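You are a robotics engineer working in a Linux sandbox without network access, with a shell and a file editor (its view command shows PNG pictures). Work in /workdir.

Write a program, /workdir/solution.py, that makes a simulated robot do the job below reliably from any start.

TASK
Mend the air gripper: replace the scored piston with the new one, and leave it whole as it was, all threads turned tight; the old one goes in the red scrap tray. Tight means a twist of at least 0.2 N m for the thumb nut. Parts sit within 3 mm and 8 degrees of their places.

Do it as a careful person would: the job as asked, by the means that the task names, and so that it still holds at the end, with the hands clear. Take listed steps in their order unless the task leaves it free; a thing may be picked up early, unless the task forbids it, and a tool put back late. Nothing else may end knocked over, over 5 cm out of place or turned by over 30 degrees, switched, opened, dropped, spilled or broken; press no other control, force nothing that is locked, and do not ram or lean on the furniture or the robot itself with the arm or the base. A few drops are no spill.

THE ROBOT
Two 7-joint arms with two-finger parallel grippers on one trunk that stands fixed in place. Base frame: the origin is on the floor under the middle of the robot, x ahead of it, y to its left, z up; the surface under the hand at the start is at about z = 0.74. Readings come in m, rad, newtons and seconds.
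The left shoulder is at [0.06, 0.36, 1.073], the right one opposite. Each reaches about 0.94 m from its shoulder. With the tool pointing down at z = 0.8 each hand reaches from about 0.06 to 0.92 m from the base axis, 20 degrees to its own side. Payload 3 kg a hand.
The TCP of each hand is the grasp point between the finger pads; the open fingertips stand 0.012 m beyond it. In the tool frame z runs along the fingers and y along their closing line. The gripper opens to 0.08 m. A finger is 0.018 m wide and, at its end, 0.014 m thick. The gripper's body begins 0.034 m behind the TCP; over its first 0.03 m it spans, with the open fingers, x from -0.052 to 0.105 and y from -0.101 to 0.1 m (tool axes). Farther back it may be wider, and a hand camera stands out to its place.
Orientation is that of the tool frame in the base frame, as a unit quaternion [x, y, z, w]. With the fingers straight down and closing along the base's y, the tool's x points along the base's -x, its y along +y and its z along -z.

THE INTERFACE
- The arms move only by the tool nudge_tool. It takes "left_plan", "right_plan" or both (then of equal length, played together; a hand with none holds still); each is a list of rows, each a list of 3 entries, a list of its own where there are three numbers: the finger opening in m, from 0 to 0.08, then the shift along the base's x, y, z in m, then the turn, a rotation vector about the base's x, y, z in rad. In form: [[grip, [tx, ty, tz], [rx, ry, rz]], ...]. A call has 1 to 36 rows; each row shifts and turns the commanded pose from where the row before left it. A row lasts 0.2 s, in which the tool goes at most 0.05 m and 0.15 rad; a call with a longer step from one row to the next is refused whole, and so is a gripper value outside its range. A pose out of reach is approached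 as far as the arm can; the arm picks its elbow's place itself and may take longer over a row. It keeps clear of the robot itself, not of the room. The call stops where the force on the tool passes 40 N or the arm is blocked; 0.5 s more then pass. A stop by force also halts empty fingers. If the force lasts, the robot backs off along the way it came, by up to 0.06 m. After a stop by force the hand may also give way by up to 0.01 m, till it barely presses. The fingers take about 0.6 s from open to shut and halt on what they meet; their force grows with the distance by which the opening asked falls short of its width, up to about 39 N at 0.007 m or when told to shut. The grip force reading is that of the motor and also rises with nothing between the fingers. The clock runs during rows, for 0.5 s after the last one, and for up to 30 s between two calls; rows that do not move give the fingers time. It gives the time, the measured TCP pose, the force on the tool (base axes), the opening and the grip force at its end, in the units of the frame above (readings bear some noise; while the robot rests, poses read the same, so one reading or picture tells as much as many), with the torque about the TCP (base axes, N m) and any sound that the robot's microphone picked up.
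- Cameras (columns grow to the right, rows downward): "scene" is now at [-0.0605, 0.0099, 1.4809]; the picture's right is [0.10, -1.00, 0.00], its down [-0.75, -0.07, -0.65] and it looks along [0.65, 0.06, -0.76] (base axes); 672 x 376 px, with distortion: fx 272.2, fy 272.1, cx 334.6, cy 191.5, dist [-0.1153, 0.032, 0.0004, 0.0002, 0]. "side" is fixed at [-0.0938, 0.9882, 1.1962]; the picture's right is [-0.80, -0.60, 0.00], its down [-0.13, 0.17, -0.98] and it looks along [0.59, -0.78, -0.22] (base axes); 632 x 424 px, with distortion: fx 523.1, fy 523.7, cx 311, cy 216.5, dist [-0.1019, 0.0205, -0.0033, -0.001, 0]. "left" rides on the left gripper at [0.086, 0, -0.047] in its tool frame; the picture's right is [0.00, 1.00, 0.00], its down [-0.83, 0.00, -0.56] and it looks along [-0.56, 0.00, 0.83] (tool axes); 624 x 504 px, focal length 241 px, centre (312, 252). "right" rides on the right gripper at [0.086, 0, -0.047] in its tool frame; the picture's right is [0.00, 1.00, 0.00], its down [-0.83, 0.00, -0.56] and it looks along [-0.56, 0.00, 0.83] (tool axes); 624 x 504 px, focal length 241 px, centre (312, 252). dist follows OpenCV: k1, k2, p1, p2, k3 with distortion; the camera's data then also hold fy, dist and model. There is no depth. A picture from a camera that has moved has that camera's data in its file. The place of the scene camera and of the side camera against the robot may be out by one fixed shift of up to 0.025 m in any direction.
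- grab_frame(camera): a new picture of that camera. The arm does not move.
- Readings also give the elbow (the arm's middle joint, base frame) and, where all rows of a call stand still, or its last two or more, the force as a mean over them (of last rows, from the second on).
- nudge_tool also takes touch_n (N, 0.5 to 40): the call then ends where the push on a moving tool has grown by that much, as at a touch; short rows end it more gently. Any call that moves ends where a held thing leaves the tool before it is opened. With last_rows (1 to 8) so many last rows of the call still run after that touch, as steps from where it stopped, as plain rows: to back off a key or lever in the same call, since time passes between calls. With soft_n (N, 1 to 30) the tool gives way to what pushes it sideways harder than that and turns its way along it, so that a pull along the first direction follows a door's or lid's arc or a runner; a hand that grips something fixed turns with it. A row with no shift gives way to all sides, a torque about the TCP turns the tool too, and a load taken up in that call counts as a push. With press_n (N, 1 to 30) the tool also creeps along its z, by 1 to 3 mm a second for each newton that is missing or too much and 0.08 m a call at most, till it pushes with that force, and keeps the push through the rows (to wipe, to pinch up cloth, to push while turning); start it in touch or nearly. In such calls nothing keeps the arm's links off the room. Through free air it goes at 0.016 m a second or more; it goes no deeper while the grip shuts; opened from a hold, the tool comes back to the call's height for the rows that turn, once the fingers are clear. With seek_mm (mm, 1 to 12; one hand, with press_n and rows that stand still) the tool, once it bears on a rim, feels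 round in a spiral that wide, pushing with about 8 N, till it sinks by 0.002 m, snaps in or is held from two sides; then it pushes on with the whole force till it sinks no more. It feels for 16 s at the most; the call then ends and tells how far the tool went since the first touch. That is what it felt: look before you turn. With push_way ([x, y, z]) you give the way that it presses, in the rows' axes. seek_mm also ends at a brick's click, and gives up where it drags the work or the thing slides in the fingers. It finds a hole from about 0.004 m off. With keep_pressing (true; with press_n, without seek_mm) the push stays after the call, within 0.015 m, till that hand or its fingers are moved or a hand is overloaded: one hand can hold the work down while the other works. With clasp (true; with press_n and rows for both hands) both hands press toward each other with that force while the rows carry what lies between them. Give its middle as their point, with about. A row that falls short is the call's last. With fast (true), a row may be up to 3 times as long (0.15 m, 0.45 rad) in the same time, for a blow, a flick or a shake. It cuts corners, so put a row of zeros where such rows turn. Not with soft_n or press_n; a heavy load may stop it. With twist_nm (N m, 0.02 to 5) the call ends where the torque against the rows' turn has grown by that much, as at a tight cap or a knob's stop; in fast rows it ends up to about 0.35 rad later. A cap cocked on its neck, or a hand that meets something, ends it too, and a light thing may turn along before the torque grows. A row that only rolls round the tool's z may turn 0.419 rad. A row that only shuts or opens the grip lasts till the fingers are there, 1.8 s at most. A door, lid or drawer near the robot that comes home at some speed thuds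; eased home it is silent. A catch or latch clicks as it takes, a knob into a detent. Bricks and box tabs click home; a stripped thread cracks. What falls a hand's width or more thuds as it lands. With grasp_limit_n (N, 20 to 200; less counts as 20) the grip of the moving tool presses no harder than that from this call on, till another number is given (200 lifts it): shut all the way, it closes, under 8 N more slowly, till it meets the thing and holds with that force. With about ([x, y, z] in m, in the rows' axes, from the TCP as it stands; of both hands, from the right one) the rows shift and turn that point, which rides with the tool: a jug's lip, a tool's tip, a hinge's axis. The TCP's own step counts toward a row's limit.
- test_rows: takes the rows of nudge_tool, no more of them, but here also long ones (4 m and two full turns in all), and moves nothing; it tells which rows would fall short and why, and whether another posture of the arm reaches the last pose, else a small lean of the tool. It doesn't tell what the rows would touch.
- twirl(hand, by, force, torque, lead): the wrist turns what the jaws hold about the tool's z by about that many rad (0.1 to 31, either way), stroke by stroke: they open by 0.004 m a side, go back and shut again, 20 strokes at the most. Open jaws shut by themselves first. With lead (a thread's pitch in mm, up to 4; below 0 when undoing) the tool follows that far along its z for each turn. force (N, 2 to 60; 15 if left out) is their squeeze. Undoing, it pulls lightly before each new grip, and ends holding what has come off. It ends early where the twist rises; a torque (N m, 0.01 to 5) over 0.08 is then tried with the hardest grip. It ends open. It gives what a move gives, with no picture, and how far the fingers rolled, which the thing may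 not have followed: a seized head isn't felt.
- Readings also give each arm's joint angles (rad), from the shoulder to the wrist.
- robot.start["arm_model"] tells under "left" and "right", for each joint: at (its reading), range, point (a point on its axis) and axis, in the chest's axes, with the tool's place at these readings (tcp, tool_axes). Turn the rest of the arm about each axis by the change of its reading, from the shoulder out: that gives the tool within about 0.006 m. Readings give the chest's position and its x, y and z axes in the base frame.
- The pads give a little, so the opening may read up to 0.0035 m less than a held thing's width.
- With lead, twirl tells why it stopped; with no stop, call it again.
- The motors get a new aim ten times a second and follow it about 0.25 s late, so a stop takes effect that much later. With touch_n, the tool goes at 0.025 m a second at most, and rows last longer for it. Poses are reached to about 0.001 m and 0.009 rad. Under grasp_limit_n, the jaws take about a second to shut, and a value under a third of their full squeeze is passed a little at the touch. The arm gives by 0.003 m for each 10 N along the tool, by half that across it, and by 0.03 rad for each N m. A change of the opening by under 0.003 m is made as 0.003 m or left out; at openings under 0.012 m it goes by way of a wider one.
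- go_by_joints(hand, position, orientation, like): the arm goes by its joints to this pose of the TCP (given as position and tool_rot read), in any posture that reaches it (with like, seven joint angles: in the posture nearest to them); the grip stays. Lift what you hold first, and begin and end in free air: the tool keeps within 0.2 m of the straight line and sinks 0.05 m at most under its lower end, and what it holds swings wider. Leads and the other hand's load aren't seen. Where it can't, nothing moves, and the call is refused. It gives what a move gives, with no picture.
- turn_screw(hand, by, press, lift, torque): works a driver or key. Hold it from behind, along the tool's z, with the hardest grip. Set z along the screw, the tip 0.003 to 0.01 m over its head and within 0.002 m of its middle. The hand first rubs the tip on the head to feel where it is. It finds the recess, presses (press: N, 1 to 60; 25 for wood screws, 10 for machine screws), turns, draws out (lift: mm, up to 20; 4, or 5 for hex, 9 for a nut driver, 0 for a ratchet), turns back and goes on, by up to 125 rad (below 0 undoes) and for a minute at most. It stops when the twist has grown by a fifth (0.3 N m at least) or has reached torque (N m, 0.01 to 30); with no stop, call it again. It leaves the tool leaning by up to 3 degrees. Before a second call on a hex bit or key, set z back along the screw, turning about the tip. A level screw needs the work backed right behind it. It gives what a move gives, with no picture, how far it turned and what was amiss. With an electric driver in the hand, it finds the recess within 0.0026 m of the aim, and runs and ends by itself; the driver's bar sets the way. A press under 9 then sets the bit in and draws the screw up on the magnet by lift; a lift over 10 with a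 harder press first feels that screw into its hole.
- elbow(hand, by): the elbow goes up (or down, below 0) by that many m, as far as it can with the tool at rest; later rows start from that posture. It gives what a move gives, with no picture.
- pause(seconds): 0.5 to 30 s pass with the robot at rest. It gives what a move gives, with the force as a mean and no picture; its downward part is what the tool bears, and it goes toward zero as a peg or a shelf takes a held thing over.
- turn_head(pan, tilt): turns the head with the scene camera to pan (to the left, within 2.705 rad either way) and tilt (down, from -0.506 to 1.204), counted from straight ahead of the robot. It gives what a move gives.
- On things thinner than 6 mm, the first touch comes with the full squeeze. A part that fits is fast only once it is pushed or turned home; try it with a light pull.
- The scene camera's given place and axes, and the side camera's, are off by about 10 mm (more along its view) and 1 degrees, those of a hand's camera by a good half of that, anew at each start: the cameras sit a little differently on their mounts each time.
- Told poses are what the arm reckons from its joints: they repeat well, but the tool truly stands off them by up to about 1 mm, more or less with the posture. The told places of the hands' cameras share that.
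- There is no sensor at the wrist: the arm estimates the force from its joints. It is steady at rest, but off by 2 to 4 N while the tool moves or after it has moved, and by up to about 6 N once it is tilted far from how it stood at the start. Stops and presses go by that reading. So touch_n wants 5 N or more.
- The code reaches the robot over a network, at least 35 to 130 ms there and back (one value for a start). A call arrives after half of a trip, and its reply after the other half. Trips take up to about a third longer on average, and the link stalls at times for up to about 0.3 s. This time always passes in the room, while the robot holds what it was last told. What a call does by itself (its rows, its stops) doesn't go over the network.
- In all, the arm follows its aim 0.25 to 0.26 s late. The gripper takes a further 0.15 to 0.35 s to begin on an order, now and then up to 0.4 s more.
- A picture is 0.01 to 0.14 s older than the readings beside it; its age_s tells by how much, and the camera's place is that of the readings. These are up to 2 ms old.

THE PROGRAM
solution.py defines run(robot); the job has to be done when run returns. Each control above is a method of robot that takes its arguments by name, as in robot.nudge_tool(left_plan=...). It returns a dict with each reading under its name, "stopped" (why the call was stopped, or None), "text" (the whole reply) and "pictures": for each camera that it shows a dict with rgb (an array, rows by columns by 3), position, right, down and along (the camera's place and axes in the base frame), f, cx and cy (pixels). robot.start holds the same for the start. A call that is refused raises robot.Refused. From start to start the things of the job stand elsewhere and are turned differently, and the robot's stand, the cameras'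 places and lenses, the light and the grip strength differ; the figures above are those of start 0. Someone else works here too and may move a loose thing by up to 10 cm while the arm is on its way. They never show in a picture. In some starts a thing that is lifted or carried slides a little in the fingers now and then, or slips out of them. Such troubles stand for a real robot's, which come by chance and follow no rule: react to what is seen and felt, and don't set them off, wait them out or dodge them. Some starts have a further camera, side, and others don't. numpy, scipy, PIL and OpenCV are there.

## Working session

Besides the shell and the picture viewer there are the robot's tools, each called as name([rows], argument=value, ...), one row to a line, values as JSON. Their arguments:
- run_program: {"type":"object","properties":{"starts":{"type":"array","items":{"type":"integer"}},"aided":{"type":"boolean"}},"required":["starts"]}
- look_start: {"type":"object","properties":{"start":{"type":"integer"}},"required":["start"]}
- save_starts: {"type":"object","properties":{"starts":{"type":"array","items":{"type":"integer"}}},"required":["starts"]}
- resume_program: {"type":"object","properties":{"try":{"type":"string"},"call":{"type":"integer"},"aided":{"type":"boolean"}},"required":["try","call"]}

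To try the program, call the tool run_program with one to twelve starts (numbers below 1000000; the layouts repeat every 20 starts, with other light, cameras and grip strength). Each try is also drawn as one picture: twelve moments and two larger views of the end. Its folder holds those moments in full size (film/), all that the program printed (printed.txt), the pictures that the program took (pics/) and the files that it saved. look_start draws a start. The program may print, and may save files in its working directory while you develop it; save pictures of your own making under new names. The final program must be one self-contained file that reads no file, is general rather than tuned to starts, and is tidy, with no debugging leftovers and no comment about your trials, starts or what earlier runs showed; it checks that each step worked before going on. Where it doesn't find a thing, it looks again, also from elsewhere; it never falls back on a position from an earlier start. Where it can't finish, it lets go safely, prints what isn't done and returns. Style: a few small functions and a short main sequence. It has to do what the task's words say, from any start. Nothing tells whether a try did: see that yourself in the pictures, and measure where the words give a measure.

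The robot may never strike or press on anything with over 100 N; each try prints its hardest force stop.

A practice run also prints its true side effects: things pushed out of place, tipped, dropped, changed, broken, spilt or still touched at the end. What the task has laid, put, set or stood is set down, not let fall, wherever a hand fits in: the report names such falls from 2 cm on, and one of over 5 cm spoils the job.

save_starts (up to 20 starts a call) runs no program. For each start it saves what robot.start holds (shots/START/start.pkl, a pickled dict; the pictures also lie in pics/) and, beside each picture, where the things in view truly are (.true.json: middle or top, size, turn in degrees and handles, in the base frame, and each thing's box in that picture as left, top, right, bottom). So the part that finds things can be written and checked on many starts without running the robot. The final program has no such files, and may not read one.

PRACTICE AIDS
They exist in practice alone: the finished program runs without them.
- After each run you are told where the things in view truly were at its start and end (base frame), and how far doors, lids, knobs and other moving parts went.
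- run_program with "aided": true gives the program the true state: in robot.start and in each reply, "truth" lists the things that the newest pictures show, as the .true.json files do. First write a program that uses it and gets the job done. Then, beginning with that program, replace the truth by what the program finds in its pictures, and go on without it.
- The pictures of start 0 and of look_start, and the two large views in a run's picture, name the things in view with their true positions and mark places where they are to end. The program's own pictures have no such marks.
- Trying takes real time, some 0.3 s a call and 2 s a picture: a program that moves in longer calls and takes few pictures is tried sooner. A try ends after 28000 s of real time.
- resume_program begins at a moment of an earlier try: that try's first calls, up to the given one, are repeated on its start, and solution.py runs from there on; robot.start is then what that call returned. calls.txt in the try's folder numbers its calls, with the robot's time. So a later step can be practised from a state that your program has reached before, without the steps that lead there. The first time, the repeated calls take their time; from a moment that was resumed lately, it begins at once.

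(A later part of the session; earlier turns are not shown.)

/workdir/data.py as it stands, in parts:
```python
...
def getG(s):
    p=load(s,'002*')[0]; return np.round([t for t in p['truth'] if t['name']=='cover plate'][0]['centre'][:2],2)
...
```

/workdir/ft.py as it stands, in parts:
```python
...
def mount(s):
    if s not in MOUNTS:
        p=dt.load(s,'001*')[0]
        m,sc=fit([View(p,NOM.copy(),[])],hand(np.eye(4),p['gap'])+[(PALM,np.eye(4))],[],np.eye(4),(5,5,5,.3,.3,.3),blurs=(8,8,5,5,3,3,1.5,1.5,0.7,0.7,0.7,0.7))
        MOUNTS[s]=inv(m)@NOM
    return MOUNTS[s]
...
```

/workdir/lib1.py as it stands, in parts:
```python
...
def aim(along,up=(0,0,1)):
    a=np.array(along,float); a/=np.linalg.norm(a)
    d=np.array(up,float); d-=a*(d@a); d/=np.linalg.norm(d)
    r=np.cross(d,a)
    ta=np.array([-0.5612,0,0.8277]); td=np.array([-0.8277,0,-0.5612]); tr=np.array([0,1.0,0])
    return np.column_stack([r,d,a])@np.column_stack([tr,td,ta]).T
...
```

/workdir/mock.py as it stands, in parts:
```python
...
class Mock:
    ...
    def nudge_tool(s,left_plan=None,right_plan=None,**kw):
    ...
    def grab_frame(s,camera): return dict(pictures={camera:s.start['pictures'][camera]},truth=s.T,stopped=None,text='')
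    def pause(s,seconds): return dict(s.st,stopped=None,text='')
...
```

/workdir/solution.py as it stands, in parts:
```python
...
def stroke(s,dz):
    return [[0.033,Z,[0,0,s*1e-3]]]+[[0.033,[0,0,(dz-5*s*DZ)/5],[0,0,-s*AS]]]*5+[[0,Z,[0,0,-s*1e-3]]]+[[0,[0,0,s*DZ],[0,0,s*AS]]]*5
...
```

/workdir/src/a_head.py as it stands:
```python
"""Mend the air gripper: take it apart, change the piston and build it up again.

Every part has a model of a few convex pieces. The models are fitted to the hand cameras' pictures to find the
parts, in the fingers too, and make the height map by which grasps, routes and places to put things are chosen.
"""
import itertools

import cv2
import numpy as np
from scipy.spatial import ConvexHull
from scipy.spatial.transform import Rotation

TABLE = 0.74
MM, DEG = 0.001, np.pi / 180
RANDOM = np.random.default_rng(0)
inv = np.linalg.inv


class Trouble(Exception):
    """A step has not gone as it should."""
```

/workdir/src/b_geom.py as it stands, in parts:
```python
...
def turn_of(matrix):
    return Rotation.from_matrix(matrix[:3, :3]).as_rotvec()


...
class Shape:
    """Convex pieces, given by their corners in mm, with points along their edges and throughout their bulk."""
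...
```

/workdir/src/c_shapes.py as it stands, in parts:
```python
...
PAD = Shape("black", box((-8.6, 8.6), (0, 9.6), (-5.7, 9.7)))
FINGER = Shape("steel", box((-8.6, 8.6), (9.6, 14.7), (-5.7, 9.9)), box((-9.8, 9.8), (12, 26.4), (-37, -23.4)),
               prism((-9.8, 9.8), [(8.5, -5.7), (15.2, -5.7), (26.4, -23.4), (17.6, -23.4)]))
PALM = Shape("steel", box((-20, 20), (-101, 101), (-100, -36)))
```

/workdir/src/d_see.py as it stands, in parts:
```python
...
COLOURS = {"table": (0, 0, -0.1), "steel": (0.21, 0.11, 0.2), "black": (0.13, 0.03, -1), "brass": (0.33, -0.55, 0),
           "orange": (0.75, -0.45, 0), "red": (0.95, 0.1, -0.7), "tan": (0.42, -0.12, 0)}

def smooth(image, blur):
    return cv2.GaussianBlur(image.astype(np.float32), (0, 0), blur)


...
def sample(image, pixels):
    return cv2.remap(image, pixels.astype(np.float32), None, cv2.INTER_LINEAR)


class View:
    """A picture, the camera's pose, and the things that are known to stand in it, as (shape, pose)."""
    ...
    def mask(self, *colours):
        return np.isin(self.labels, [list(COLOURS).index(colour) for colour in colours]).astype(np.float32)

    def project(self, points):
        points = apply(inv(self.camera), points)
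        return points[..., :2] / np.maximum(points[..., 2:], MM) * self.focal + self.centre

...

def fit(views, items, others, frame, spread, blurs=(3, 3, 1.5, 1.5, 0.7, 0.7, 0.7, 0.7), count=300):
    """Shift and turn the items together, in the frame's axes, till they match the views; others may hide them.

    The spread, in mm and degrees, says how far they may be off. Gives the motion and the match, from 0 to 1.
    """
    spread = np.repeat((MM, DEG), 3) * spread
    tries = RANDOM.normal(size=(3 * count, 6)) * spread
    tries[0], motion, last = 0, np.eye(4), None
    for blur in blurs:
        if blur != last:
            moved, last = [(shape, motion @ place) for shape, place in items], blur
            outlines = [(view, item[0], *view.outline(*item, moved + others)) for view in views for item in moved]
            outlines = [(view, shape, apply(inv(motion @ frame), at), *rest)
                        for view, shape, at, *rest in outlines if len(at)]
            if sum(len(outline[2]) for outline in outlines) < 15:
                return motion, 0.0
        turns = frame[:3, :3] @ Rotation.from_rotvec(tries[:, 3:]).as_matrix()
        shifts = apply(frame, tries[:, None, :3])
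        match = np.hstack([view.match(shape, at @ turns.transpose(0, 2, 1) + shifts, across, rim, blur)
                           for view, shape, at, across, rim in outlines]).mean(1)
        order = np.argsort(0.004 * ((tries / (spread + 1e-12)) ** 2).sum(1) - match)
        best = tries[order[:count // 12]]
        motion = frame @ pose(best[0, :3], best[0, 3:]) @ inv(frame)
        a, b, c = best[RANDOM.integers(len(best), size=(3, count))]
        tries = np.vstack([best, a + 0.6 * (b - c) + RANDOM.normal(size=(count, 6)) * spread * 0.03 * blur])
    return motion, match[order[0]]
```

```bash
cd /workdir; python3 - <<'E'
import re
p='src/a_head.py'; s=open(p).read()
s=s.replace("import itertools\n","import itertools\nfrom typing import NamedTuple\n"); open(p,'w').write(s)
p='src/c_shapes.py'; s=open(p).read()
s=s.rstrip('\n')+'''
HOUSING = Shape("steel", box((-27, 27), (-101, 101), (-70, -34)), box((-52, 105), (-45, 45), (-100, -50)),
                box((-55, 55), (-55, 55), (-160, -100)),
                [(x, y, z) for y in (-25, 25) for x, z in ((74, -50), (95, -34), (105, -34), (105, -50))])
'''; open(p,'w').write(s)
p='src/d_see.py'; s=open(p).read()
s=s.replace('''    def project(self, points):''','''    def covered(self, things):
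        cover = np.zeros(self.labels.shape, np.uint8)
        for shape, place in things:
            for corners in (apply(place, piece) for piece in shape.pieces):
                if apply(inv(self.camera), corners)[:, 2].min() > 0.02:
                    cv2.fillConvexPoly(cover, cv2.convexHull(self.project(corners).round().astype(np.int32)), 1)
        return cv2.dilate(cover, np.ones((7, 7)))

    def project(self, points):''')
open(p,'w').write(s)
E
cat > src/e_arm.py <<'E'


# ---------------------------------------------------------------- the arms

WORK_YAW = -90
CAMERA = pose((0.086, 0, -0.047), (0, -34.2 * DEG, 0)) @ pose(turn=(0, 0, 90 * DEG))


class Hand(NamedTuple):
    """A pose of the TCP, with its yaw and its lean about the closing line in degrees, and the opening."""
    x: float
    y: float
    z: float
    yaw: float = WORK_YAW
    lean: float = 0
    grip: float = 0.08

    @classmethod
    def at(cls, place, grip):
        yaw, lean = np.arctan2(-place[0, 1], place[1, 1]) / DEG, np.arctan2(place[2, 0], -place[2, 2]) / DEG
        return cls(*place[:3, 3], wrapped(yaw), lean, grip)

    @property
    def pose(self):
        return pose(self[:3], (0, 0, self.yaw * DEG)) @ pose(turn=(0, (180 + self.lean) * DEG, 0))

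    def but(self, up=0, **changes):
        return self._replace(**{"z": self.z + up, **changes})

    def steps_to(self, goal, step):
        change = np.subtract(goal, self)[:5]
        only_roll = np.abs(change[[0, 1, 2, 4]]).max() < MM and goal.lean == 0
        count = int(max(np.linalg.norm(change[:3]) / step, np.hypot(*change[3:]) / (24.001 if only_roll else 8))) + 1
        return [Hand(*(self[:5] + change * (k + 1) / count), goal.grip) for k in range(count)]


def wrapped(yaw):
    return (yaw + 225) % 360 - 225


def fingers(place, gap):
    sides = [place @ pose(turn=(0, 0, angle)) @ pose((0, gap / 2, 0)) for angle in (0, np.pi)]
    return box((PAD, FINGER), sides)


class Arm:
    def __init__(self, robot, side):
        self.robot, self.side = robot, side
        self.sign = 1 if side == "left" else -1
        self.rest = Hand(0.38, 0.52 * self.sign, 1.1, yaw=0)
        self.read(robot.start)
        self.aim, self.hand = self.pose, Hand.at(self.pose, min(self.gap, 0.08))
        # The fingers in the picture show how the camera really sits on its mount.
        own = [(PALM, pose()), *fingers(pose(), self.gap)]
        motion, _ = fit([View(robot.start["pictures"][side], CAMERA, [])], own, [], pose(), (5, 5, 5, 0.3, 0.3, 0.3),
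                        (8, 8, 5, 5) + FINE)
        self.mount = inv(motion) @ CAMERA

    def read(self, reply):
        own = {key[len(self.side) + 1:]: value for key, value in reply.items() if key.startswith(self.side)}
        self.pose = pose(own["position"], Rotation.from_quat(own["tool_rot"]).as_rotvec())
        self.force, self.twist = np.linalg.norm(own["contact_force"]), own["moment"][2]
        self.gap, self.squeeze = own["finger_gap"], own["gripper_force"]

    def holds(self):
        return self.hand.grip == 0 and self.gap > 0.005 and self.squeeze > 15

    def plan(self, hands):
        poses = [self.aim] + [hand.pose for hand in hands]
        return {self.side + "_plan": [[float(hand.grip), (b - a)[:3, 3].tolist(), turn_of(b @ inv(a)).tolist()]
                                      for hand, a, b in zip(hands, poses, poses[1:])]}

    def move(self, *hands, step=0.045, **stops):
        """Go through the poses, and tell whether something stopped the arm."""
        path = [self.hand]
        for hand in hands:
            path += path[-1].steps_to(hand, step)
        while len(path) > 1:
            rows, path = path[:36], path[35:]
            reply = self.robot.nudge_tool(**self.plan(rows), **stops)
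            self.read(reply)
            self.hand, self.aim = rows[-1], rows[-1].pose
            shift, turn = (self.pose - self.aim)[:3, 3], turn_of(self.pose @ inv(self.aim))
            if reply["stopped"] or np.linalg.norm(shift) > 0.015 or np.linalg.norm(turn) > 0.1:
                self.hand, self.aim = Hand.at(self.pose, 0 if self.squeeze > 15 else rows[-1].grip), self.pose
                return True
            if self.force < 5:  # the robot's commanded pose drifts, so keep track of it while nothing pushes
                self.aim = pose(turn=turn - 0.7 * turn.clip(-0.01, 0.01)) @ self.aim
                self.aim[:3, 3] = self.pose[:3, 3] - 0.7 * shift.clip(-MM, MM)
        return False

    def spans(self, hand):
        wrist = apply(hand.pose, (0, 0, -0.2))[:2] - (0.06, 0.36 * self.sign)
        return 0.2 < np.linalg.norm(wrist) < 0.79 and -200 < hand.yaw * self.sign < 95

    def reaches(self, hand):
        rows = [Hand(*np.add(self.hand, hand) / 2), hand]
        return self.spans(hand) and "every row is in reach" in self.robot.test_rows(**self.plan(rows))["text"]

    def look(self):
        self.read(self.robot.pause(seconds=0.5))
        picture = self.robot.grab_frame(camera=self.side)["pictures"][self.side]
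        return View(picture, self.pose @ self.mount, [(PALM, self.pose), *fingers(self.pose, self.gap)])
E
cat > src/f_bench.py <<'E'


# ---------------------------------------------------------------- the bench and what stands on it

NOWHERE = pose((0, 0, -1))
CELL = 0.0025
GRID = np.dstack(np.meshgrid(np.arange(0.1, 1.1, CELL), np.arange(-0.7, 0.75, CELL)))
SURVEY = Hand(0.45, 0.15, 1.12, 0, 15), Hand(0.62, 0.22, 1.1, lean=20), Hand(0.5, -0.1, 1.1, lean=10)
MATCH = 0.48


def cells(points):
    return ((points[..., :2] - GRID[0, 0]) / CELL).round().clip(0, np.subtract(GRID.shape[1::-1], 1)).astype(np.int32)


def widened(plan, margin):
    return cv2.dilate(plan, cv2.getStructuringElement(cv2.MORPH_ELLIPSE, (2 * round(margin / CELL) + 1,) * 2))


def rise(terrain, points):
    """How far the points have to go up to clear the terrain."""
    column, row = cells(points).T
    return (terrain[row, column] - points[:, 2]).max()


def tilt(place):
    return np.arccos(place[2, 2].clip(-1, 1)) / DEG


class Part:
    """A thing whose pose is kept against its base, which is the room (None), another part or an arm.

    The seat is its place on the body, grip and width tell where the fingers take it (all in mm), turns is its
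    symmetry about z, and falls are the turns in degrees by which it can come to lie.
    """

    def __init__(self, name, shape, seat=(0, 0, 0), grip=(0, 0, 0), width=0, turns=2, falls=(), heading=0):
        self.name, self.shape, self.turns, self.width = name, shape, turns, width * MM
        self.seat, self.grip = pose(np.multiply(seat, MM), (0, 0, heading * DEG)), np.multiply(grip, MM)
        self.rests = [pose(turn=np.multiply(fall, DEG)) for fall in ((0, 0, 0), *falls)]
        self.base, self.offset = None, NOWHERE

    @property
    def pose(self):
        return self.base.pose @ self.offset if self.base else self.offset

    def set(self, place, base=None):
        self.base, self.offset = base, inv(base.pose) @ place if base else place

    def aligned(self, place, other):
        """The same place, turned as near to the other as the symmetry allows."""
        between, step = inv(place) @ other, 2 * np.pi / self.turns
        angle = np.arctan2(between[1, 0] - between[0, 1], between[0, 0] + between[1, 1])
        return place @ pose(turn=(0, 0, round(angle / step) * step))

    def apart(self, place, other):
        return np.linalg.norm(apply(self.aligned(place, other) - other, self.shape.bulk), axis=1).mean()

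    def settled(self, place):
        """A nearly upright pose made upright, and stood on the table if it is that low."""
        if tilt(place) > 8:
            return place
        (x, y, z), heading = place[:3, 3], np.arctan2(place[1, 0], place[0, 0])
        return self.aligned(pose((x, y, z if z > TABLE + 0.005 else TABLE), (0, 0, heading)), pose())


class Bench:
    """Knows where the parts and the bare table are, moves the hands over them, and finds what is missing."""

    def __init__(self, robot, parts):
        self.arms, self.parts = [Arm(robot, "left"), Arm(robot, "right")], parts
        self.bare = np.zeros(GRID.shape[:2], bool)

    def carried_by(self, base):
        return [part for part in self.parts if part.base is base]

    def things(self, *without):
        return [(part.shape, part.pose) for part in self.parts if part not in without and part.base not in without]

    def terrain(self, unknown=True):
        """The heights of the parts at rest, and a steep heap wherever the bare table has never been seen."""
        known = np.full(self.bare.shape, TABLE, np.float32)
        held = [part for arm in self.arms for part in self.carried_by(arm)]
        pieces = [apply(place, piece) for shape, place in self.things(*held) for piece in shape.pieces]
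        for corners in sorted(pieces, key=lambda corners: corners[:, 2].max()):
            if corners[:, 2].max() > TABLE:
                cv2.fillConvexPoly(known, cv2.convexHull(cells(corners)), corners[:, 2].max())
        self.bare |= known > TABLE + MM
        depth = cv2.distanceTransform(np.uint8(~self.bare), cv2.DIST_L2, 5) * CELL
        return np.maximum(known, TABLE + np.minimum(1.55 * depth - 0.008, 0.3) * unknown)

    def bulk(self, arm, *gaps):
        """Points throughout the hand and its load, in the tool's frame."""
        own = [apply(place, shape.bulk) for gap in gaps for shape, place in fingers(pose((0, 0, 0.003)), gap)]
        load = [apply(part.offset, part.shape.bulk) for part in self.carried_by(arm)]
        return np.vstack([HOUSING.bulk + (0, 0, 0.003), *own, *load])

    def travel(self, arm, goal):
        """Go up, over everything and down to the goal, or as near as is clear. A load is carried low and slowly."""
        for other in self.arms:
            if other is not arm and other.hand[:2] != other.rest[:2]:
                self.cross(other, other.rest)
        self.cross(arm, goal)

    def cross(self, arm, goal):
        loaded = bool(self.carried_by(arm))
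        margin, step = (0.01, 0.025) if loaded else (0.02, 0.04)
        terrain, bulk = widened(self.terrain(), 0.01) + margin, self.bulk(arm, arm.gap, goal.grip)
        path = [arm.hand] + arm.hand.steps_to(goal.but(z=arm.hand.z + 2 * MM), step)
        floor = np.array([hand.z + rise(terrain, apply(hand.pose, bulk)) for hand in path])
        floor[1:-1] = np.max([floor[:-2], floor[1:-1], floor[2:]], axis=0)
        floor[0], floor[-1] = max(floor[0], arm.hand.z), max(floor[-1], goal.z)
        heights = np.minimum(np.maximum.accumulate(floor), np.maximum.accumulate(floor[::-1])[::-1])
        path = [hand.but(z=z) for hand, z in zip(path, heights)]
        if arm.move(path[0], step=0.008, touch_n=20) or arm.move(*path[1:]) if loaded else arm.move(*path):
            raise Trouble(f"the {arm.side} hand was stopped on its way")

    def look(self, arm):
        view = arm.look()
        table = sample(smooth(view.mask("table"), 2), view.project(np.insert(GRID, 2, TABLE, axis=2)))
        self.bare |= table > 0.7
        return view

    def look_from(self, hand):
        for arm in self.arms:
            if arm.reaches(hand):
                self.travel(arm, hand.but(grip=0) if self.carried_by(arm) else hand)
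                return [self.look(arm)]
        return []

    def survey(self, shift=(0, 0)):
        return [view for hand in SURVEY for view in self.look_from(hand.but(x=hand.x + shift[0], y=hand.y + shift[1]))]

    def standing_out(self, part, views):
        """For each view, a plan of how much each place stands out in the part's colours."""
        colours = {colour for each in (part, *self.carried_by(part)) for colour in each.shape.colours}
        alike = [thing for thing in self.things(part) if colours & set(thing[0].colours)]
        surface = np.dstack([GRID, self.terrain(unknown=False) + 0.6 * part.shape.size.min()])
        radius = part.shape.size.mean() / 3 / CELL
        plans = [sample(view.mask(*colours) * (1 - view.covered(alike + view.things)), view.project(surface))
                 for view in views]
        return surface, [smooth(plan, radius) * smooth(self.bare, 2 * radius) - smooth(plan, 2.5 * radius) / 2
                         for plan in plans]

    def fit_at_rest(self, views, part, guess, spread=(4, 4, 0.7, 1, 1, 5), blurs=FINE):
        items = [(part.shape, guess)] + [(rider.shape, guess @ rider.offset) for rider in self.carried_by(part)]
        motion, match = fit(views, items, self.things(part), pose(apply(guess, part.shape.middle)), spread, blurs)
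        return match, motion @ guess

    def examine(self, part, spot, *guesses):
        """Look at a spot from two sides and fit the part there, however it may lie. Tell whether it is there."""
        above = Hand(*spot).but(up=0.07 + part.shape.size.max() / 3)
        sides = (view for yaw in (WORK_YAW, 0, -45, -135, 45) for view in self.look_from(above.but(yaw=yaw)))
        views = list(itertools.islice(sides, 2))
        if not views:
            return False
        surface, plans = self.standing_out(part, views)
        near = np.linalg.norm(GRID - spot[:2], axis=2) < 0.05
        x, y, z = surface[near][np.argmax(sum(plans)[near])] - (0, 0, 0.6 * part.shape.size.min())
        for rest, heading in box(part.rests, range(0, 360, 30)):
            if heading * part.turns < 360 or 45 < tilt(rest) < 135:
                turned = pose(turn=(0, 0, heading * DEG)) @ rest
                middle, lowest = apply(turned, part.shape.middle), apply(turned, part.shape.bulk)[:, 2].min()
                guesses += (pose((x - middle[0], y - middle[1], z - lowest)) @ turned,)
        rough = [self.fit_at_rest(views, part, guess, (10, 10, 0.5, 1, 1, 10), (8, 5, 3)) for guess in guesses]
        rough.sort(key=lambda result: -result[0])
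        match, place = max((self.fit_at_rest(views, part, guess) for _, guess in rough[:4]), key=lambda r: r[0])
        if match > MATCH:
            part.set(part.settled(place))
        return match > MATCH

    def find(self, part, views=None):
        """Search the whole bench, from other places each time."""
        for shift in ((0, 0), (-0.08, 0.1), (0.05, -0.1)):
            surface, plans = self.standing_out(part, views or self.survey(shift))
            plan, views = np.max(plans, axis=0), None
            for _ in range(3):
                spot = surface.reshape(-1, 3)[plan.argmax()]
                if self.examine(part, spot):
                    return
                plan[np.linalg.norm(GRID - spot[:2], axis=2) < 0.05] = -1
        raise Trouble(f"the {part.name} cannot be found")

    def confirm(self, part):
        """See that a part is where it should be, or else find it."""
        expected = part.pose
        views = self.look_from(Hand(*apply(expected, part.grip)).but(up=0.06))
        match, place = self.fit_at_rest(views, part, expected)
        if match < MATCH or part.apart(place, expected) > 0.0025:
            part.set(NOWHERE)
            if not self.examine(part, apply(expected, part.shape.middle), expected):
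                self.find(part)
E
sed -i 's/^def fit(views, items, others, frame, spread, blurs=(3, 3, 1.5, 1.5, 0.7, 0.7, 0.7, 0.7), count=300):/def fit(views, items, others, frame, spread, blurs=FINE, count=300):/; s/^           "orange": (0.75, -0.45, 0), "red": (0.95, 0.1, -0.7), "tan": (0.42, -0.12, 0)}/&\nFINE = 3, 3, 1.5, 1.5, 0.7, 0.7, 0.7, 0.7/' src/d_see.py; grep -n FINE src/d_see.py
```

```text
8:FINE = 3, 3, 1.5, 1.5, 0.7, 0.7, 0.7, 0.7
85:def fit(views, items, others, frame, spread, blurs=FINE, count=300):
```

```bash
cd /workdir; python3 - <<'E'
def sub(p,a,b):
    s=open(p).read(); assert a in s,(p,a); open(p,'w').write(s.replace(a,b))
sub('src/e_arm.py','''    def steps_to(self, goal, step):
        change = np.subtract(goal, self)[:5]
        only_roll = np.abs(change[[0, 1, 2, 4]]).max() < MM and goal.lean == 0
        count = int(max(np.linalg.norm(change[:3]) / step, np.hypot(*change[3:]) / (24.001 if only_roll else 8))) + 1
''','''    def steps_to(self, goal, step, turn=8):
        change = np.subtract(goal, self)[:5]
        count = int(0.9999 * max(np.linalg.norm(change[:3]) / step, np.hypot(*change[3:]) / turn)) + 1
''')
sub('src/e_arm.py','step=0.045, **stops','step=0.045, turn=8, **stops')
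sub('src/e_arm.py','steps_to(hand, step)','steps_to(hand, step, turn)')
sub('src/f_bench.py','''        path = [arm.hand] + arm.hand.steps_to(goal.but(z=arm.hand.z + 2 * MM), step)
        floor = np.array([hand.z + rise(terrain, apply(hand.pose, bulk)) for hand in path])
        floor[1:-1] = np.max([floor[:-2], floor[1:-1], floor[2:]], axis=0)
''','''        path = [arm.hand] + arm.hand.steps_to(goal, step)
        floor = np.array([hand.z + rise(terrain, apply(hand.pose, bulk)) for hand in path])
        lowest = [TABLE if loaded else max(hand.z, TABLE + 0.12) for hand in path]
        floor[1:-1] = np.max([floor[:-2], floor[1:-1], floor[2:], lowest[1:-1]], axis=0)
''')
E
cat > src/g_handle.py <<'E'


# ---------------------------------------------------------------- handling

OPEN = 0.02                # by how much the fingers open wider than a part
SWING, LEAD = 48, 1.25 * MM * 96 / 360    # a stroke on a nut runs from -SWING to SWING, and moves it by LEAD
LOOSE = pose((0, 0, 0.008))               # a nut on the tip of its stud, from its seat
NUDGES = MM * np.array([(0, 0), (0, 1.3), (0, -1.3), (1.2, 0), (-1.2, 0), (0, 2.6), (0, -2.6)])


class Fitter(Bench):
    """Takes parts and puts them where they belong."""

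    def __init__(self, robot, parts, body, nuts):
        super().__init__(robot, parts)
        self.body, self.nuts, self.studs = body, nuts, {nut: [] for nut in nuts}

    def hand_for(self, part, place, held):
        """The pose of the hand that has the part at the place, given how it sits in the fingers."""
        usual = self.body.pose @ Hand(0, 0, 0).pose @ held
        hand = Hand.at(part.aligned(place, usual) @ inv(held), part.width + OPEN)
        return Hand(*(hand[:3] + (place - hand.pose @ held)[:3, 3]), *hand[3:])

    def grasps(self, part, goal):
        """The grasps that have room, each with a cost that is least where the part can go straight to its goal."""
        place, opening = part.pose, min(part.width + OPEN, 0.08)
        lying, point = 25 < tilt(place) < 155, apply(place, part.grip)
        first = np.arctan2(*place[1::-1, 2 if lying else 1]) / DEG
        highest = max(point[2], apply(place, part.shape.middle)[2]) + 0.008
        terrain, bulk = self.terrain(), self.bulk(self.arms[0], opening)
        for turn, lean in box(range(0, 360, 180 if lying or part.turns < 3 else 15), (0, 12, -12, 25, -25, 38, 50)):
            hand = Hand(*point, wrapped(first + turn), lean, opening)
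            hand = hand.but(up=max(0, rise(terrain, apply(hand.pose, bulk))))
            if hand.z < highest:
                end = self.hand_for(part, goal, inv(hand.pose) @ place)
                twist = abs(end.yaw - WORK_YAW) + abs(hand.yaw - WORK_YAW) / 2
                yield abs(end.lean) + twist / 10 + (hand.z - point[2]) / MM, hand

    def close_on(self, arm, part):
        hand = arm.hand
        arm.move(hand.but(grip=0))
        if not arm.holds():
            raise Trouble(f"the fingers closed without the {part.name}")
        # The fingers centre the part between them, but along them it stays where it was.
        missed = (inv(arm.pose) @ hand.pose)[:3, 3] * (1, 0, 1)
        part.base, part.offset = arm, pose(missed) @ inv(hand.pose) @ part.pose

    def pick(self, part, goal):
        arms = sorted(self.arms, key=lambda arm: not arm.spans(Hand(*goal[:3, 3])))
        choices = ((arm, hand) for _, hand in sorted(self.grasps(part, goal)) for arm in arms if arm.reaches(hand))
        arm, hand = next(choices, (None, None))
        if not arm:
            raise Trouble(f"there is no room to grasp the {part.name}")
        self.travel(arm, hand)
        arm.move(hand, step=0.01, touch_n=10)
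        if arm.pose[2, 3] > hand.z + 0.003:
            raise Trouble(f"the hand met something on its way to the {part.name}")
        if part in self.nuts and self.on_stud(part):
            self.unscrew(arm, part)
        else:
            self.close_on(arm, part)
        return arm

    def in_fingers(self, arm, part):
        """The part's pose in the tool's frame, as the picture has it."""
        if not arm.holds():
            raise Trouble(f"the {part.name} has slipped out")
        motion, match = fit([self.look(arm)], [(part.shape, part.pose)], self.things(part), arm.pose,
                            (3, 0, 4, 0, 6, 0))
        return inv(arm.pose) @ motion @ part.pose

    def follow_slide(self, arm, part, seen):
        """Compare the part's place in the fingers with how it was seen before, and allow for any slide."""
        now = self.in_fingers(arm, part)
        if part.apart(now, seen) < 0.0015:
            return seen
        part.offset = now @ inv(seen) @ part.offset
        return now

    def lower(self, arm, part, hand, within):
        """Go down till it touches, and tell whether that was within so much of the hand's height."""
        arm.move(hand.but(z=arm.hand.z, grip=0), step=0.01)
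        arm.move(hand.but(up=-within, grip=0), step=0.005, touch_n=8)
        if not arm.holds():
            raise Trouble(f"the {part.name} has slipped out")
        return arm.pose[2, 3] < hand.z + within

    def release(self, arm, part, base=None):
        part.set(part.settled(part.pose), base)
        arm.move(arm.hand.but(grip=min(arm.gap + OPEN, 0.08)))

    def put(self, arm, part, base, seat, seen):
        """Put the part in its place, trying a little to each side where it catches. Tell whether it is in."""
        for nudge in NUDGES:
            hand = self.hand_for(part, base.pose @ seat, part.offset)
            if abs(hand.lean) > 12 or not arm.reaches(hand) or base is self.body and arm is not self.arms[0]:
                break
            self.travel(arm, hand.but(grip=0))
            seen = self.follow_slide(arm, part, seen)
            hand = self.hand_for(part, pose((*nudge, 0)) @ base.pose @ seat, part.offset)
            if self.lower(arm, part, hand, 0.004 if base is self.body else 0.01):
                if part not in self.nuts or self.screw_on(arm, part):
                    self.release(arm, part, base)
                    return True
        return False

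    def free_spot(self, arm, part, goal):
        """The pose of the hand that stands the part on the bare table near its goal, as upright as it can."""
        hand = self.hand_for(part, goal, part.offset)
        hand = Hand(0, 0, 0, np.clip(hand.yaw, -135 if arm.sign > 0 else -90, 0), np.clip(hand.lean, -25, 50), 0)
        points = apply(hand.pose, self.bulk(arm, min(arm.gap + OPEN, 0.08)))
        height, terrain = TABLE - points[:, 2].min(), widened(self.terrain(), 0.02)
        spots = GRID[::4, ::4].reshape(-1, 2)
        spots = spots[spots[:, 0] < self.body.pose[0, 3]]
        for x, y in spots[np.argsort(np.linalg.norm(spots + (hand.pose @ part.offset - goal)[:2, 3], axis=1))]:
            hand = hand.but(x=x, y=y, z=height)
            if arm.spans(hand) and rise(terrain, points + hand[:3]) < MM and arm.reaches(hand):
                return hand
        raise Trouble(f"there is no room to put the {part.name} down")

    def set_down(self, arm, part, goal, seen):
        self.travel(arm, self.free_spot(arm, part, goal))
        self.follow_slide(arm, part, seen)
        hand = self.free_spot(arm, part, goal)
        self.travel(arm, hand)
        if not self.lower(arm, part, hand, 0.01):
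            raise Trouble(f"something is in the way under the {part.name}")
        self.release(arm, part)

    def let_go(self):
        """Set down whatever is still held, and take the open hands up."""
        for arm in self.arms:
            for part in self.carried_by(arm):
                if arm.holds():
                    arm.move(arm.hand.but(up=-0.15), step=0.005, touch_n=8)
                self.release(arm, part)
            if arm.hand.grip == 0:
                arm.move(arm.hand.but(grip=0.04))

    def arrived(self, part, base, seat):
        if base is None:
            return tilt(part.pose) < 8 and part.pose[2, 3] < TABLE + 0.005
        if base is self.body:
            return part.apart(part.pose, base.pose @ seat) < 0.0025
        return (np.abs(apply(inv(base.pose) @ part.pose, part.shape.middle)) < base.shape.size / (2, 2, 1)).all()

    def bring(self, part, base=None):
        """Get a part into its seat on the body, into the tray or, with no base, onto the table."""
        seat = part.seat if base in (None, self.body) else pose((0, 0, 0.004))
        for _ in range(8):
            try:
                if base not in (None, self.body):
                    self.confirm(base)
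                self.confirm(part)
                if self.arrived(part, base, seat):
                    return part.set(part.pose, base)
                goal = (base or self.body).pose @ seat
                arm = self.pick(part, goal)
                seen = self.in_fingers(arm, part)
                if not (base and self.put(arm, part, base, seat @ LOOSE if part in self.nuts else seat, seen)):
                    self.set_down(arm, part, goal, seen)
            except Trouble as trouble:
                print(f"Trying again: {trouble}.")
                self.let_go()
        raise Trouble(f"the {part.name} is not in its place")

    # ------------------------------------------------------------ the thumb nuts

    def on_stud(self, nut):
        x, y, z = (inv(self.body.pose @ nut.seat) @ nut.pose)[:3, 3]
        return np.hypot(x, y) < 0.005 and z > -0.005

    def regrip(self, arm, nut, way):
        """Take the nut at the start of a stroke. The way is 1 to undo it and -1 to do it up."""
        yaw = Hand.at(self.body.pose @ Hand(0, 0, 0).pose, 0).yaw - way * SWING
        start = Hand(*apply(nut.pose, nut.grip), yaw, grip=nut.width + 0.01)
        nut.set(nut.pose)
        opened = arm.hand.but(grip=start.grip)
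        arm.move(opened, start.but(yaw=opened.yaw), start, start.but(grip=0), turn=24)
        if not arm.holds():
            raise Trouble(f"the fingers closed without the {nut.name}")
        nut.set(pose((*arm.pose[:2, 3], nut.pose[2, 3])), arm)

    def comes_off(self, arm):
        height = arm.hand.z
        arm.move(arm.hand.but(up=0.005))
        return arm.pose[2, 3] > height + 0.0033

    def unscrew(self, arm, nut):
        """Turn the nut till a light pull takes it off. The fingers centre on it, which shows where its stud is."""
        loose = (self.body.pose @ nut.seat @ LOOSE)[2, 3]
        for _ in range(45):
            self.regrip(arm, nut, 1)
            height, gripped = nut.pose[2, 3], arm.pose[:2, 3]
            arm.move(arm.hand.but(yaw=arm.hand.yaw + 2 * SWING), turn=24)
            self.studs[nut] += [gripped, arm.pose[:2, 3]]
            if self.comes_off(arm):
                return
            nut.set(pose((*np.mean(self.studs[nut][-8:], axis=0), min(height + LEAD, loose))))
        raise Trouble(f"the {nut.name} does not come off")

    def screw_on(self, arm, nut):
        """Start the nut on its thread and turn it tight. Tell whether the thread has caught."""
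        pressed, seat = arm.hand.but(up=-MM, lean=0), self.body.pose @ nut.seat
        arm.move(pressed)
        arm.move(pressed.but(yaw=pressed.yaw + SWING), pressed.but(yaw=pressed.yaw - SWING), turn=24)
        if self.comes_off(arm):
            return False
        for count in range(45):
            nut.set(seat @ pose((0, 0, max(LOOSE[2, 3] - LEAD * (count + 1), 0))))
            self.regrip(arm, nut, -1)
            stiff = arm.move(arm.hand.but(yaw=arm.hand.yaw - 2 * SWING, up=-LEAD), turn=24, twist_nm=0.4)
            if stiff and self.tighten(arm, nut):
                nut.set(seat)
                return True
        raise Trouble(f"the {nut.name} does not get tight")

    def tighten(self, arm, nut):
        """Turn on in small steps, and tell whether the nut stands up to a lasting twist."""
        self.regrip(arm, nut, -1)
        twists = []
        for _ in range(8):
            arm.move(arm.hand.but(yaw=arm.hand.yaw - 3))
            twists.append(arm.twist)
        return np.mean(twists[4:]) > 0.3

    def true_up(self):
        """Correct the body's pose by where the fingers have felt its studs."""
        felt = [np.median(self.studs[nut], axis=0) for nut in self.nuts]
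        x, y = felt[0] - felt[1]
        self.body.set(pose((*np.mean(felt, axis=0), TABLE), (0, 0, np.arctan2(-x, y))))
E
cat > src/h_main.py <<'E'


# ---------------------------------------------------------------- the job

def mend(robot):
    body, tray = Part("air gripper", BODY), Part("scrap tray", TRAY, grip=(0, 0, 80))
    old, new = (Part(name, Shape(colours, *PISTON), (0, 0, 24), (0, 0, 45), 13.2, 360, [(107, 0, 0)])
                for name, colours in (("scored piston", "tan black"), ("new piston", "steel")))
    guide = Part("guide plate", GUIDE, (0, 0, 56), (0, 0, 15.5), 54)
    wedge = Part("wedge", WEDGE, (0, 0, 71.2), (0, 0, 18.3), 24, 2, [(0, 90, 0), (119, 0, 0), (180, 0, 0)])
    jaws = [Part("jaw", Shape("black tan", *JAW), (0, y, 68), (0, -6, 52), 23.8, 1,
                 [(0, 90, 0), (0, -90, 0), (92, 0, 0), (-113, 0, 0)], heading)
            for y, heading in ((30.5, 0), (-30.5, 180))]
    cover = Part("cover plate", COVER, (0, 0, 90), (0, 66, 13.3), 53.6)
    nuts = [Part("thumb nut", NUT, (0, y, 98), (0, 0, 19.5), 24.5, 360, [(90, 0, 0), (180, 0, 0)]) for y in (70, -70)]
    for part in (old, guide, wedge, *jaws, cover, *nuts):
        part.base, part.offset = body, part.seat
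    fitter = Fitter(robot, [body, tray, old, new, guide, wedge, *jaws, cover, *nuts], body, nuts)
    return fitter


def run(robot):
    fitter = mend(robot)
    body, tray, old, new, guide, wedge, jaw1, jaw2, cover, nut1, nut2 = fitter.parts
    jaws, nuts = [jaw1, jaw2], [nut1, nut2]
    try:
        views = fitter.survey()
        for part in (body, tray, new):
            fitter.find(part, views)
        for nut in nuts:
            fitter.bring(nut)
        fitter.true_up()
        for part in (cover, *jaws):
            fitter.bring(part)
        wedge.base, wedge.offset = guide, pose((0, 0, 0.0125))
        fitter.bring(guide)
        fitter.bring(old, tray)
        for part in (new, guide):
            fitter.bring(part, body)
        wedge.base, wedge.offset = body, wedge.seat
        for part in (wedge, *jaws[::-1], cover, *nuts[::-1]):
            fitter.bring(part, body)
    except Trouble as trouble:
        print(f"The air gripper is not mended: {trouble}.")
        fitter.let_go()
    for arm in fitter.arms:
        fitter.cross(arm, arm.rest)
E
cat > harness.py <<'E'


# ================= development harness
import builtins, pickle, time, traceback, functools
def log(*a):
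    with open("log.txt", "a") as f: builtins.print(*a, file=f)
def print(*a):
    log("PRINT", *a); builtins.print(*a)
fv = lambda v, n=1: '[' + ' '.join(f'{x:.{n}f}' for x in v) + ']'
DEV = dict(truth=[], n=0, calls=0, time=0, fitter=None, depth=0)
TN = {'thumb nut': ('thumb nut', .021), 'cover plate': ('cover plate', .008), 'guide plate': ('guide plate', .034), 'jaw': ('gripper jaw', .078),
      'new piston': ('new piston', .06), 'scored piston': ('scored piston', .06), 'wedge': ('brass wedge', .017), 'scrap tray': ('red scrap tray', .035), 'air gripper': ('cover plate', .188)}
def err(part, place=None):
    place = part.pose if place is None else place
    name, h = TN[part.name]; c = apply(place, (0, 0, h / 2))
    L = [t for t in DEV['truth'] if t['name'] == name]
    s = f"{part.name} at {fv(c*1000,0)} h{np.degrees(np.arctan2(place[1,0],place[0,0])):.0f} t{tilt(place):.0f}"
    if not L: return s
    t = min(L, key=lambda t: np.linalg.norm(t['centre'] - c))
    return s + f" ERR {fv((c - t['centre'])*1000)} true y{t['yaw']} t{t['tilt']}"
class Spy:
    def __init__(s, robot): s.r = robot; s.start = robot.start; s.Refused = robot.Refused
    def __getattr__(s, k):
        def call(**kw):
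            if k == 'nudge_tool' and 'inject' in DEV: DEV['inject'](s.r, kw)
            rep = getattr(s.r, k)(**kw); DEV['calls'] += 1
            if rep.get('truth'): DEV['truth'] = rep['truth']
            DEV['time'] = rep.get('time', DEV['time']); DEV['last'] = rep
            if k == 'test_rows' and 'every row' not in rep['text']: log('   test_rows:', rep['text'][:200].replace('\n', ' '))
            return rep
        return call
def wrap(cls, name, after=None, before=None):
    f = getattr(cls, name)
    @functools.wraps(f)
    def g(*a, **k):
        if before: before(*a, **k)
        r = f(*a, **k)
        if after: after(r, *a, **k)
        return r
    setattr(cls, name, g)
def moved(r, arm, *hands, **k):
    l = DEV['last']; h = hands[-1]
    heard = [x for x in l['text'].split('\n') if x.startswith('heard')]
    log(f"    . c{DEV['calls']} t={DEV['time']} {arm.side[0]} p={fv(arm.pose[:3,3]*1000)} e={fv((arm.pose[:3,3]-h[:3])*1000)} y{h.yaw:.0f} l{h.lean:.0f} F={fv(l[arm.side+'_contact_force'],0)} Mz={arm.twist:.2f} gap={arm.gap*1000:.1f} {heard or ''}", ('STOP ' + str(l['stopped'])[:70]) if r else '')
def looked(v, arm):
    DEV['n'] += 1; f = DEV['fitter']
    pickle.dump(dict(rgb=v.rgb, f=v.focal, cx=v.centre[0], cy=v.centre[1], camera=v.camera, tool=arm.pose, gap=arm.gap, truth=DEV['truth'], poses=[p.pose for p in f.parts], call=DEV['calls']), open(f"{DEV['n']:03d}.pkl", 'wb'))
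    log(f"   pic {DEV['n']} c{DEV['calls']}")
wrap(Arm, 'move', moved); wrap(Arm, 'look', looked)
wrap(Fitter, '__init__', lambda r, s, *a: DEV.update(fitter=s))
wrap(Bench, 'fit_at_rest', lambda r, s, views, part, guess, *a: a or log(f"  fit {r[0]:.2f} moved {part.apart(r[1], guess)*1000:.1f} {err(part, r[1])}"))
wrap(Bench, 'examine', lambda r, s, part, *a: log(f"  examined -> {r} {err(part)}"), lambda s, part, spot, *a: log(f"  examine {part.name} {fv(spot*1000,0)}"))
wrap(Bench, 'find', None, lambda s, part, *a: log(f" find {part.name}"))
wrap(Bench, 'confirm', lambda r, s, part: log(f" confirmed {err(part)}"))
wrap(Fitter, 'bring', None, lambda s, part, base=None: log(f"BRING {part.name} -> {base and base.name} t={DEV['time']} c{DEV['calls']} wall={time.time()-DEV['t0']:.0f}"))
wrap(Fitter, 'in_fingers', lambda r, s, arm, part: log(f"  in fingers: seen-believed {fv((r-part.offset)[:3,3]*1000)} pitch {turn_of(r@inv(part.offset))[1]/DEG:.1f} {err(part)}"))
wrap(Fitter, 'follow_slide', lambda r, s, arm, part, seen: r is seen or log(f"  SLIDE {part.apart(r,seen)*1000:.1f} {err(part)}"))
wrap(Fitter, 'lower', lambda r, s, arm, part, hand, w: log(f"  lowered {'ok' if r else 'BLOCKED'} short {(arm.pose[2,3]-hand.z)*1000:.1f}"))
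wrap(Fitter, 'tighten', lambda r, *a: log(f"  tighten {r}"))
wrap(Fitter, 'true_up', lambda r, s: log(f"TRUE_UP {fv(s.body.pose[:3,3]*1000)} {turn_of(s.body.pose)[2]/DEG:.2f} n={[len(v)//2 for v in s.studs.values()]}"), lambda s: log(f"before {fv(s.body.pose[:3,3]*1000)} {turn_of(s.body.pose)[2]/DEG:.2f}"))
_run = run
def run(robot):
    DEV['t0'] = time.time()
    try: _run(Spy(robot))
    except Exception: print(traceback.format_exc())
    log('END', DEV['time'], 'calls', DEV['calls'], 'wall', round(time.time() - DEV['t0']), 'cpu', round(time.process_time()))
E
cat > build.py <<'E'
import sys,glob
src=''.join(open(f).read() for f in sorted(glob.glob('/workdir/src/*.py')))
open('/workdir/prog.py','w').write(src)
open('/workdir/solution.py','w').write(src+''.join(open('/workdir/'+f).read() for f in sys.argv[1:]))
print(len(src.split('\n')),'lines; longest',max(map(len,src.split('\n'))))
E
python3 build.py harness.py
cat > t5.py <<'E'
from prog import *
import data as dt, pickle, time, sys
np.set_printoptions(precision=2,suppress=True,linewidth=200)
class R:
    def __init__(s,n): s.start=pickle.load(open(f'shots/{n}/start.pkl','rb'))
def mk(f,p):
    a=f.arms[0]; v=View(p,p['tool']@a.mount,[(PALM,p['tool']),*fingers(p['tool'],p['gap'])]); a.look=lambda:v; return f.look(a)
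if __name__=='__main__':
  for s in dt.S:
    t0=time.time(); f=mend(R(s)); body,tray,old,new=f.parts[:4]
    ps=dt.load(s,'00[1234]*'); views=[mk(f,p) for p in ps]; tr={t['name']:t['centre'] for p in ps[::-1] for t in p['truth'] if 'centre' in t}
    out=[]
    for part,n,vs in ((body,'cover plate',views[:1]),(tray,'red scrap tray',views[:1]),(new,'new piston',views)):
        surf,pl=f.standing_out(part,vs); pl=np.max(pl,0); r=[]
        for k in range(2):
            sp=surf.reshape(-1,3)[pl.argmax()]; r.append(f"{pl.max():.2f} d={np.linalg.norm(sp[:2]-tr.get(n,[0,0])[:2])*1000:.0f}"); pl[np.linalg.norm(GRID-sp[:2],axis=2)<0.05]=-1
        out.append(', '.join(r))
        if part is body:
            f.look_from=lambda h,it=iter(views[1:3]):[next(it)]
            surf,pl=f.standing_out(part,vs); t1=time.time(); ok=f.examine(body,surf.reshape(-1,3)[pl[0].argmax()]); out.append(f"{ok} {(body.pose[:2,3]-dt.getG(s))*1000} {turn_of(body.pose)[2]/DEG:.1f} {time.time()-t1:.1f}s")
            body.set(pose((*dt.getG(s),TABLE)))
    print(s,' | '.join(out),round(time.time()-t0,1))
E
timeout 550 python3 t5.py
```

```text
805 lines; longest 119
0 0.59 d=631, 0.57 d=649 | False [-570. -150.] 0.0 0.2s | 0.26 d=53, 0.22 d=48 | 0.41 d=220, 0.40 d=190 1.1
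2 0.63 d=600, 0.63 d=606 | False [-670. -150.] 0.0 0.2s | 0.26 d=44, 0.23 d=56 | 0.73 d=427, 0.65 d=373 1.1
3 0.58 d=620, 0.56 d=635 | False [-570. -150.] 0.0 0.2s | 0.28 d=48, 0.23 d=49 | 0.50 d=326, 0.50 d=442 1.2
5 0.34 d=23, 0.32 d=53 | True [ 0.16 -0.72] -0.4 6.5s | 0.28 d=53, 0.22 d=46 | 0.44 d=8, 0.43 d=846 7.4
6 0.29 d=612, 0.28 d=658 | False [-620.   50.] 0.0 2.1s | 0.28 d=60, 0.22 d=45 | 0.62 d=432, 0.56 d=550 3.0
8 0.32 d=25, 0.30 d=43 | True [-0.37 -1.47] -0.2 6.6s | 0.28 d=53, 0.23 d=48 | 0.53 d=656, 0.51 d=667 7.6
10 0.41 d=649, 0.39 d=679 | False [-570. -100.] 0.0 0.2s | 0.26 d=52, 0.21 d=57 | 0.46 d=922, 0.44 d=16 1.1
13 0.45 d=653, 0.43 d=662 | False [-620. -100.] 0.0 0.2s | 0.27 d=53, 0.23 d=50 | 0.63 d=443, 0.58 d=443 1.1
14 0.60 d=611, 0.59 d=623 | False [-570. -150.] 0.0 0.2s | 0.26 d=48, 0.22 d=47 | 0.64 d=701, 0.57 d=230 1.1
15 0.25 d=594, 0.25 d=604 | False [-570.  -50.] 0.0 0.2s | 0.29 d=55, 0.24 d=49 | 0.55 d=393, 0.50 d=352 1.1
17 0.26 d=629, 0.24 d=591 | False [-570.   50.] 0.0 1.7s | 0.31 d=52, 0.25 d=49 | 0.49 d=483, 0.48 d=426 2.6
19 0.36 d=10, 0.34 d=52 | True [ 2.66 -1.42] -0.3 6.5s | 0.30 d=48, 0.24 d=33 | 0.61 d=400, 0.59 d=610 7.4
```

```bash
cd /workdir; cat > t6.py <<'E'
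from t5 import *
ims=[]
PAL=np.array([(60,160,60),(220,220,220),(0,0,0),(0,220,220),(0,120,255),(0,0,200),(150,180,230)],np.uint8)
for s in map(int,sys.argv[1:]):
    f=mend(R(s)); body,tray,old,new=f.parts[:4]
    ps=dt.load(s,'00[1234]*'); views=[mk(f,p) for p in ps]
    o=lambda a:cv2.resize(a.transpose(1,0,2)[::-1,::-1].copy(),(435,300))
    g=lambda a:o(cv2.cvtColor(np.uint8(np.clip(a,0,1)*255),cv2.COLOR_GRAY2BGR))
    body.set(pose((*dt.getG(s),TABLE)))
    row=[cv2.resize(PAL[views[0].labels][::-1,::-1],(372,300)),g((f.terrain()-TABLE)/0.3*0.8+0.2*~f.bare),g(np.max(f.standing_out(new,views)[1],0)*1.5)]
    ims.append(np.hstack(row))
cv2.imwrite('v/a.png',np.vstack(ims))
E
timeout 100 python3 t6.py 0 2 6 14
```

```text
(no output)
```

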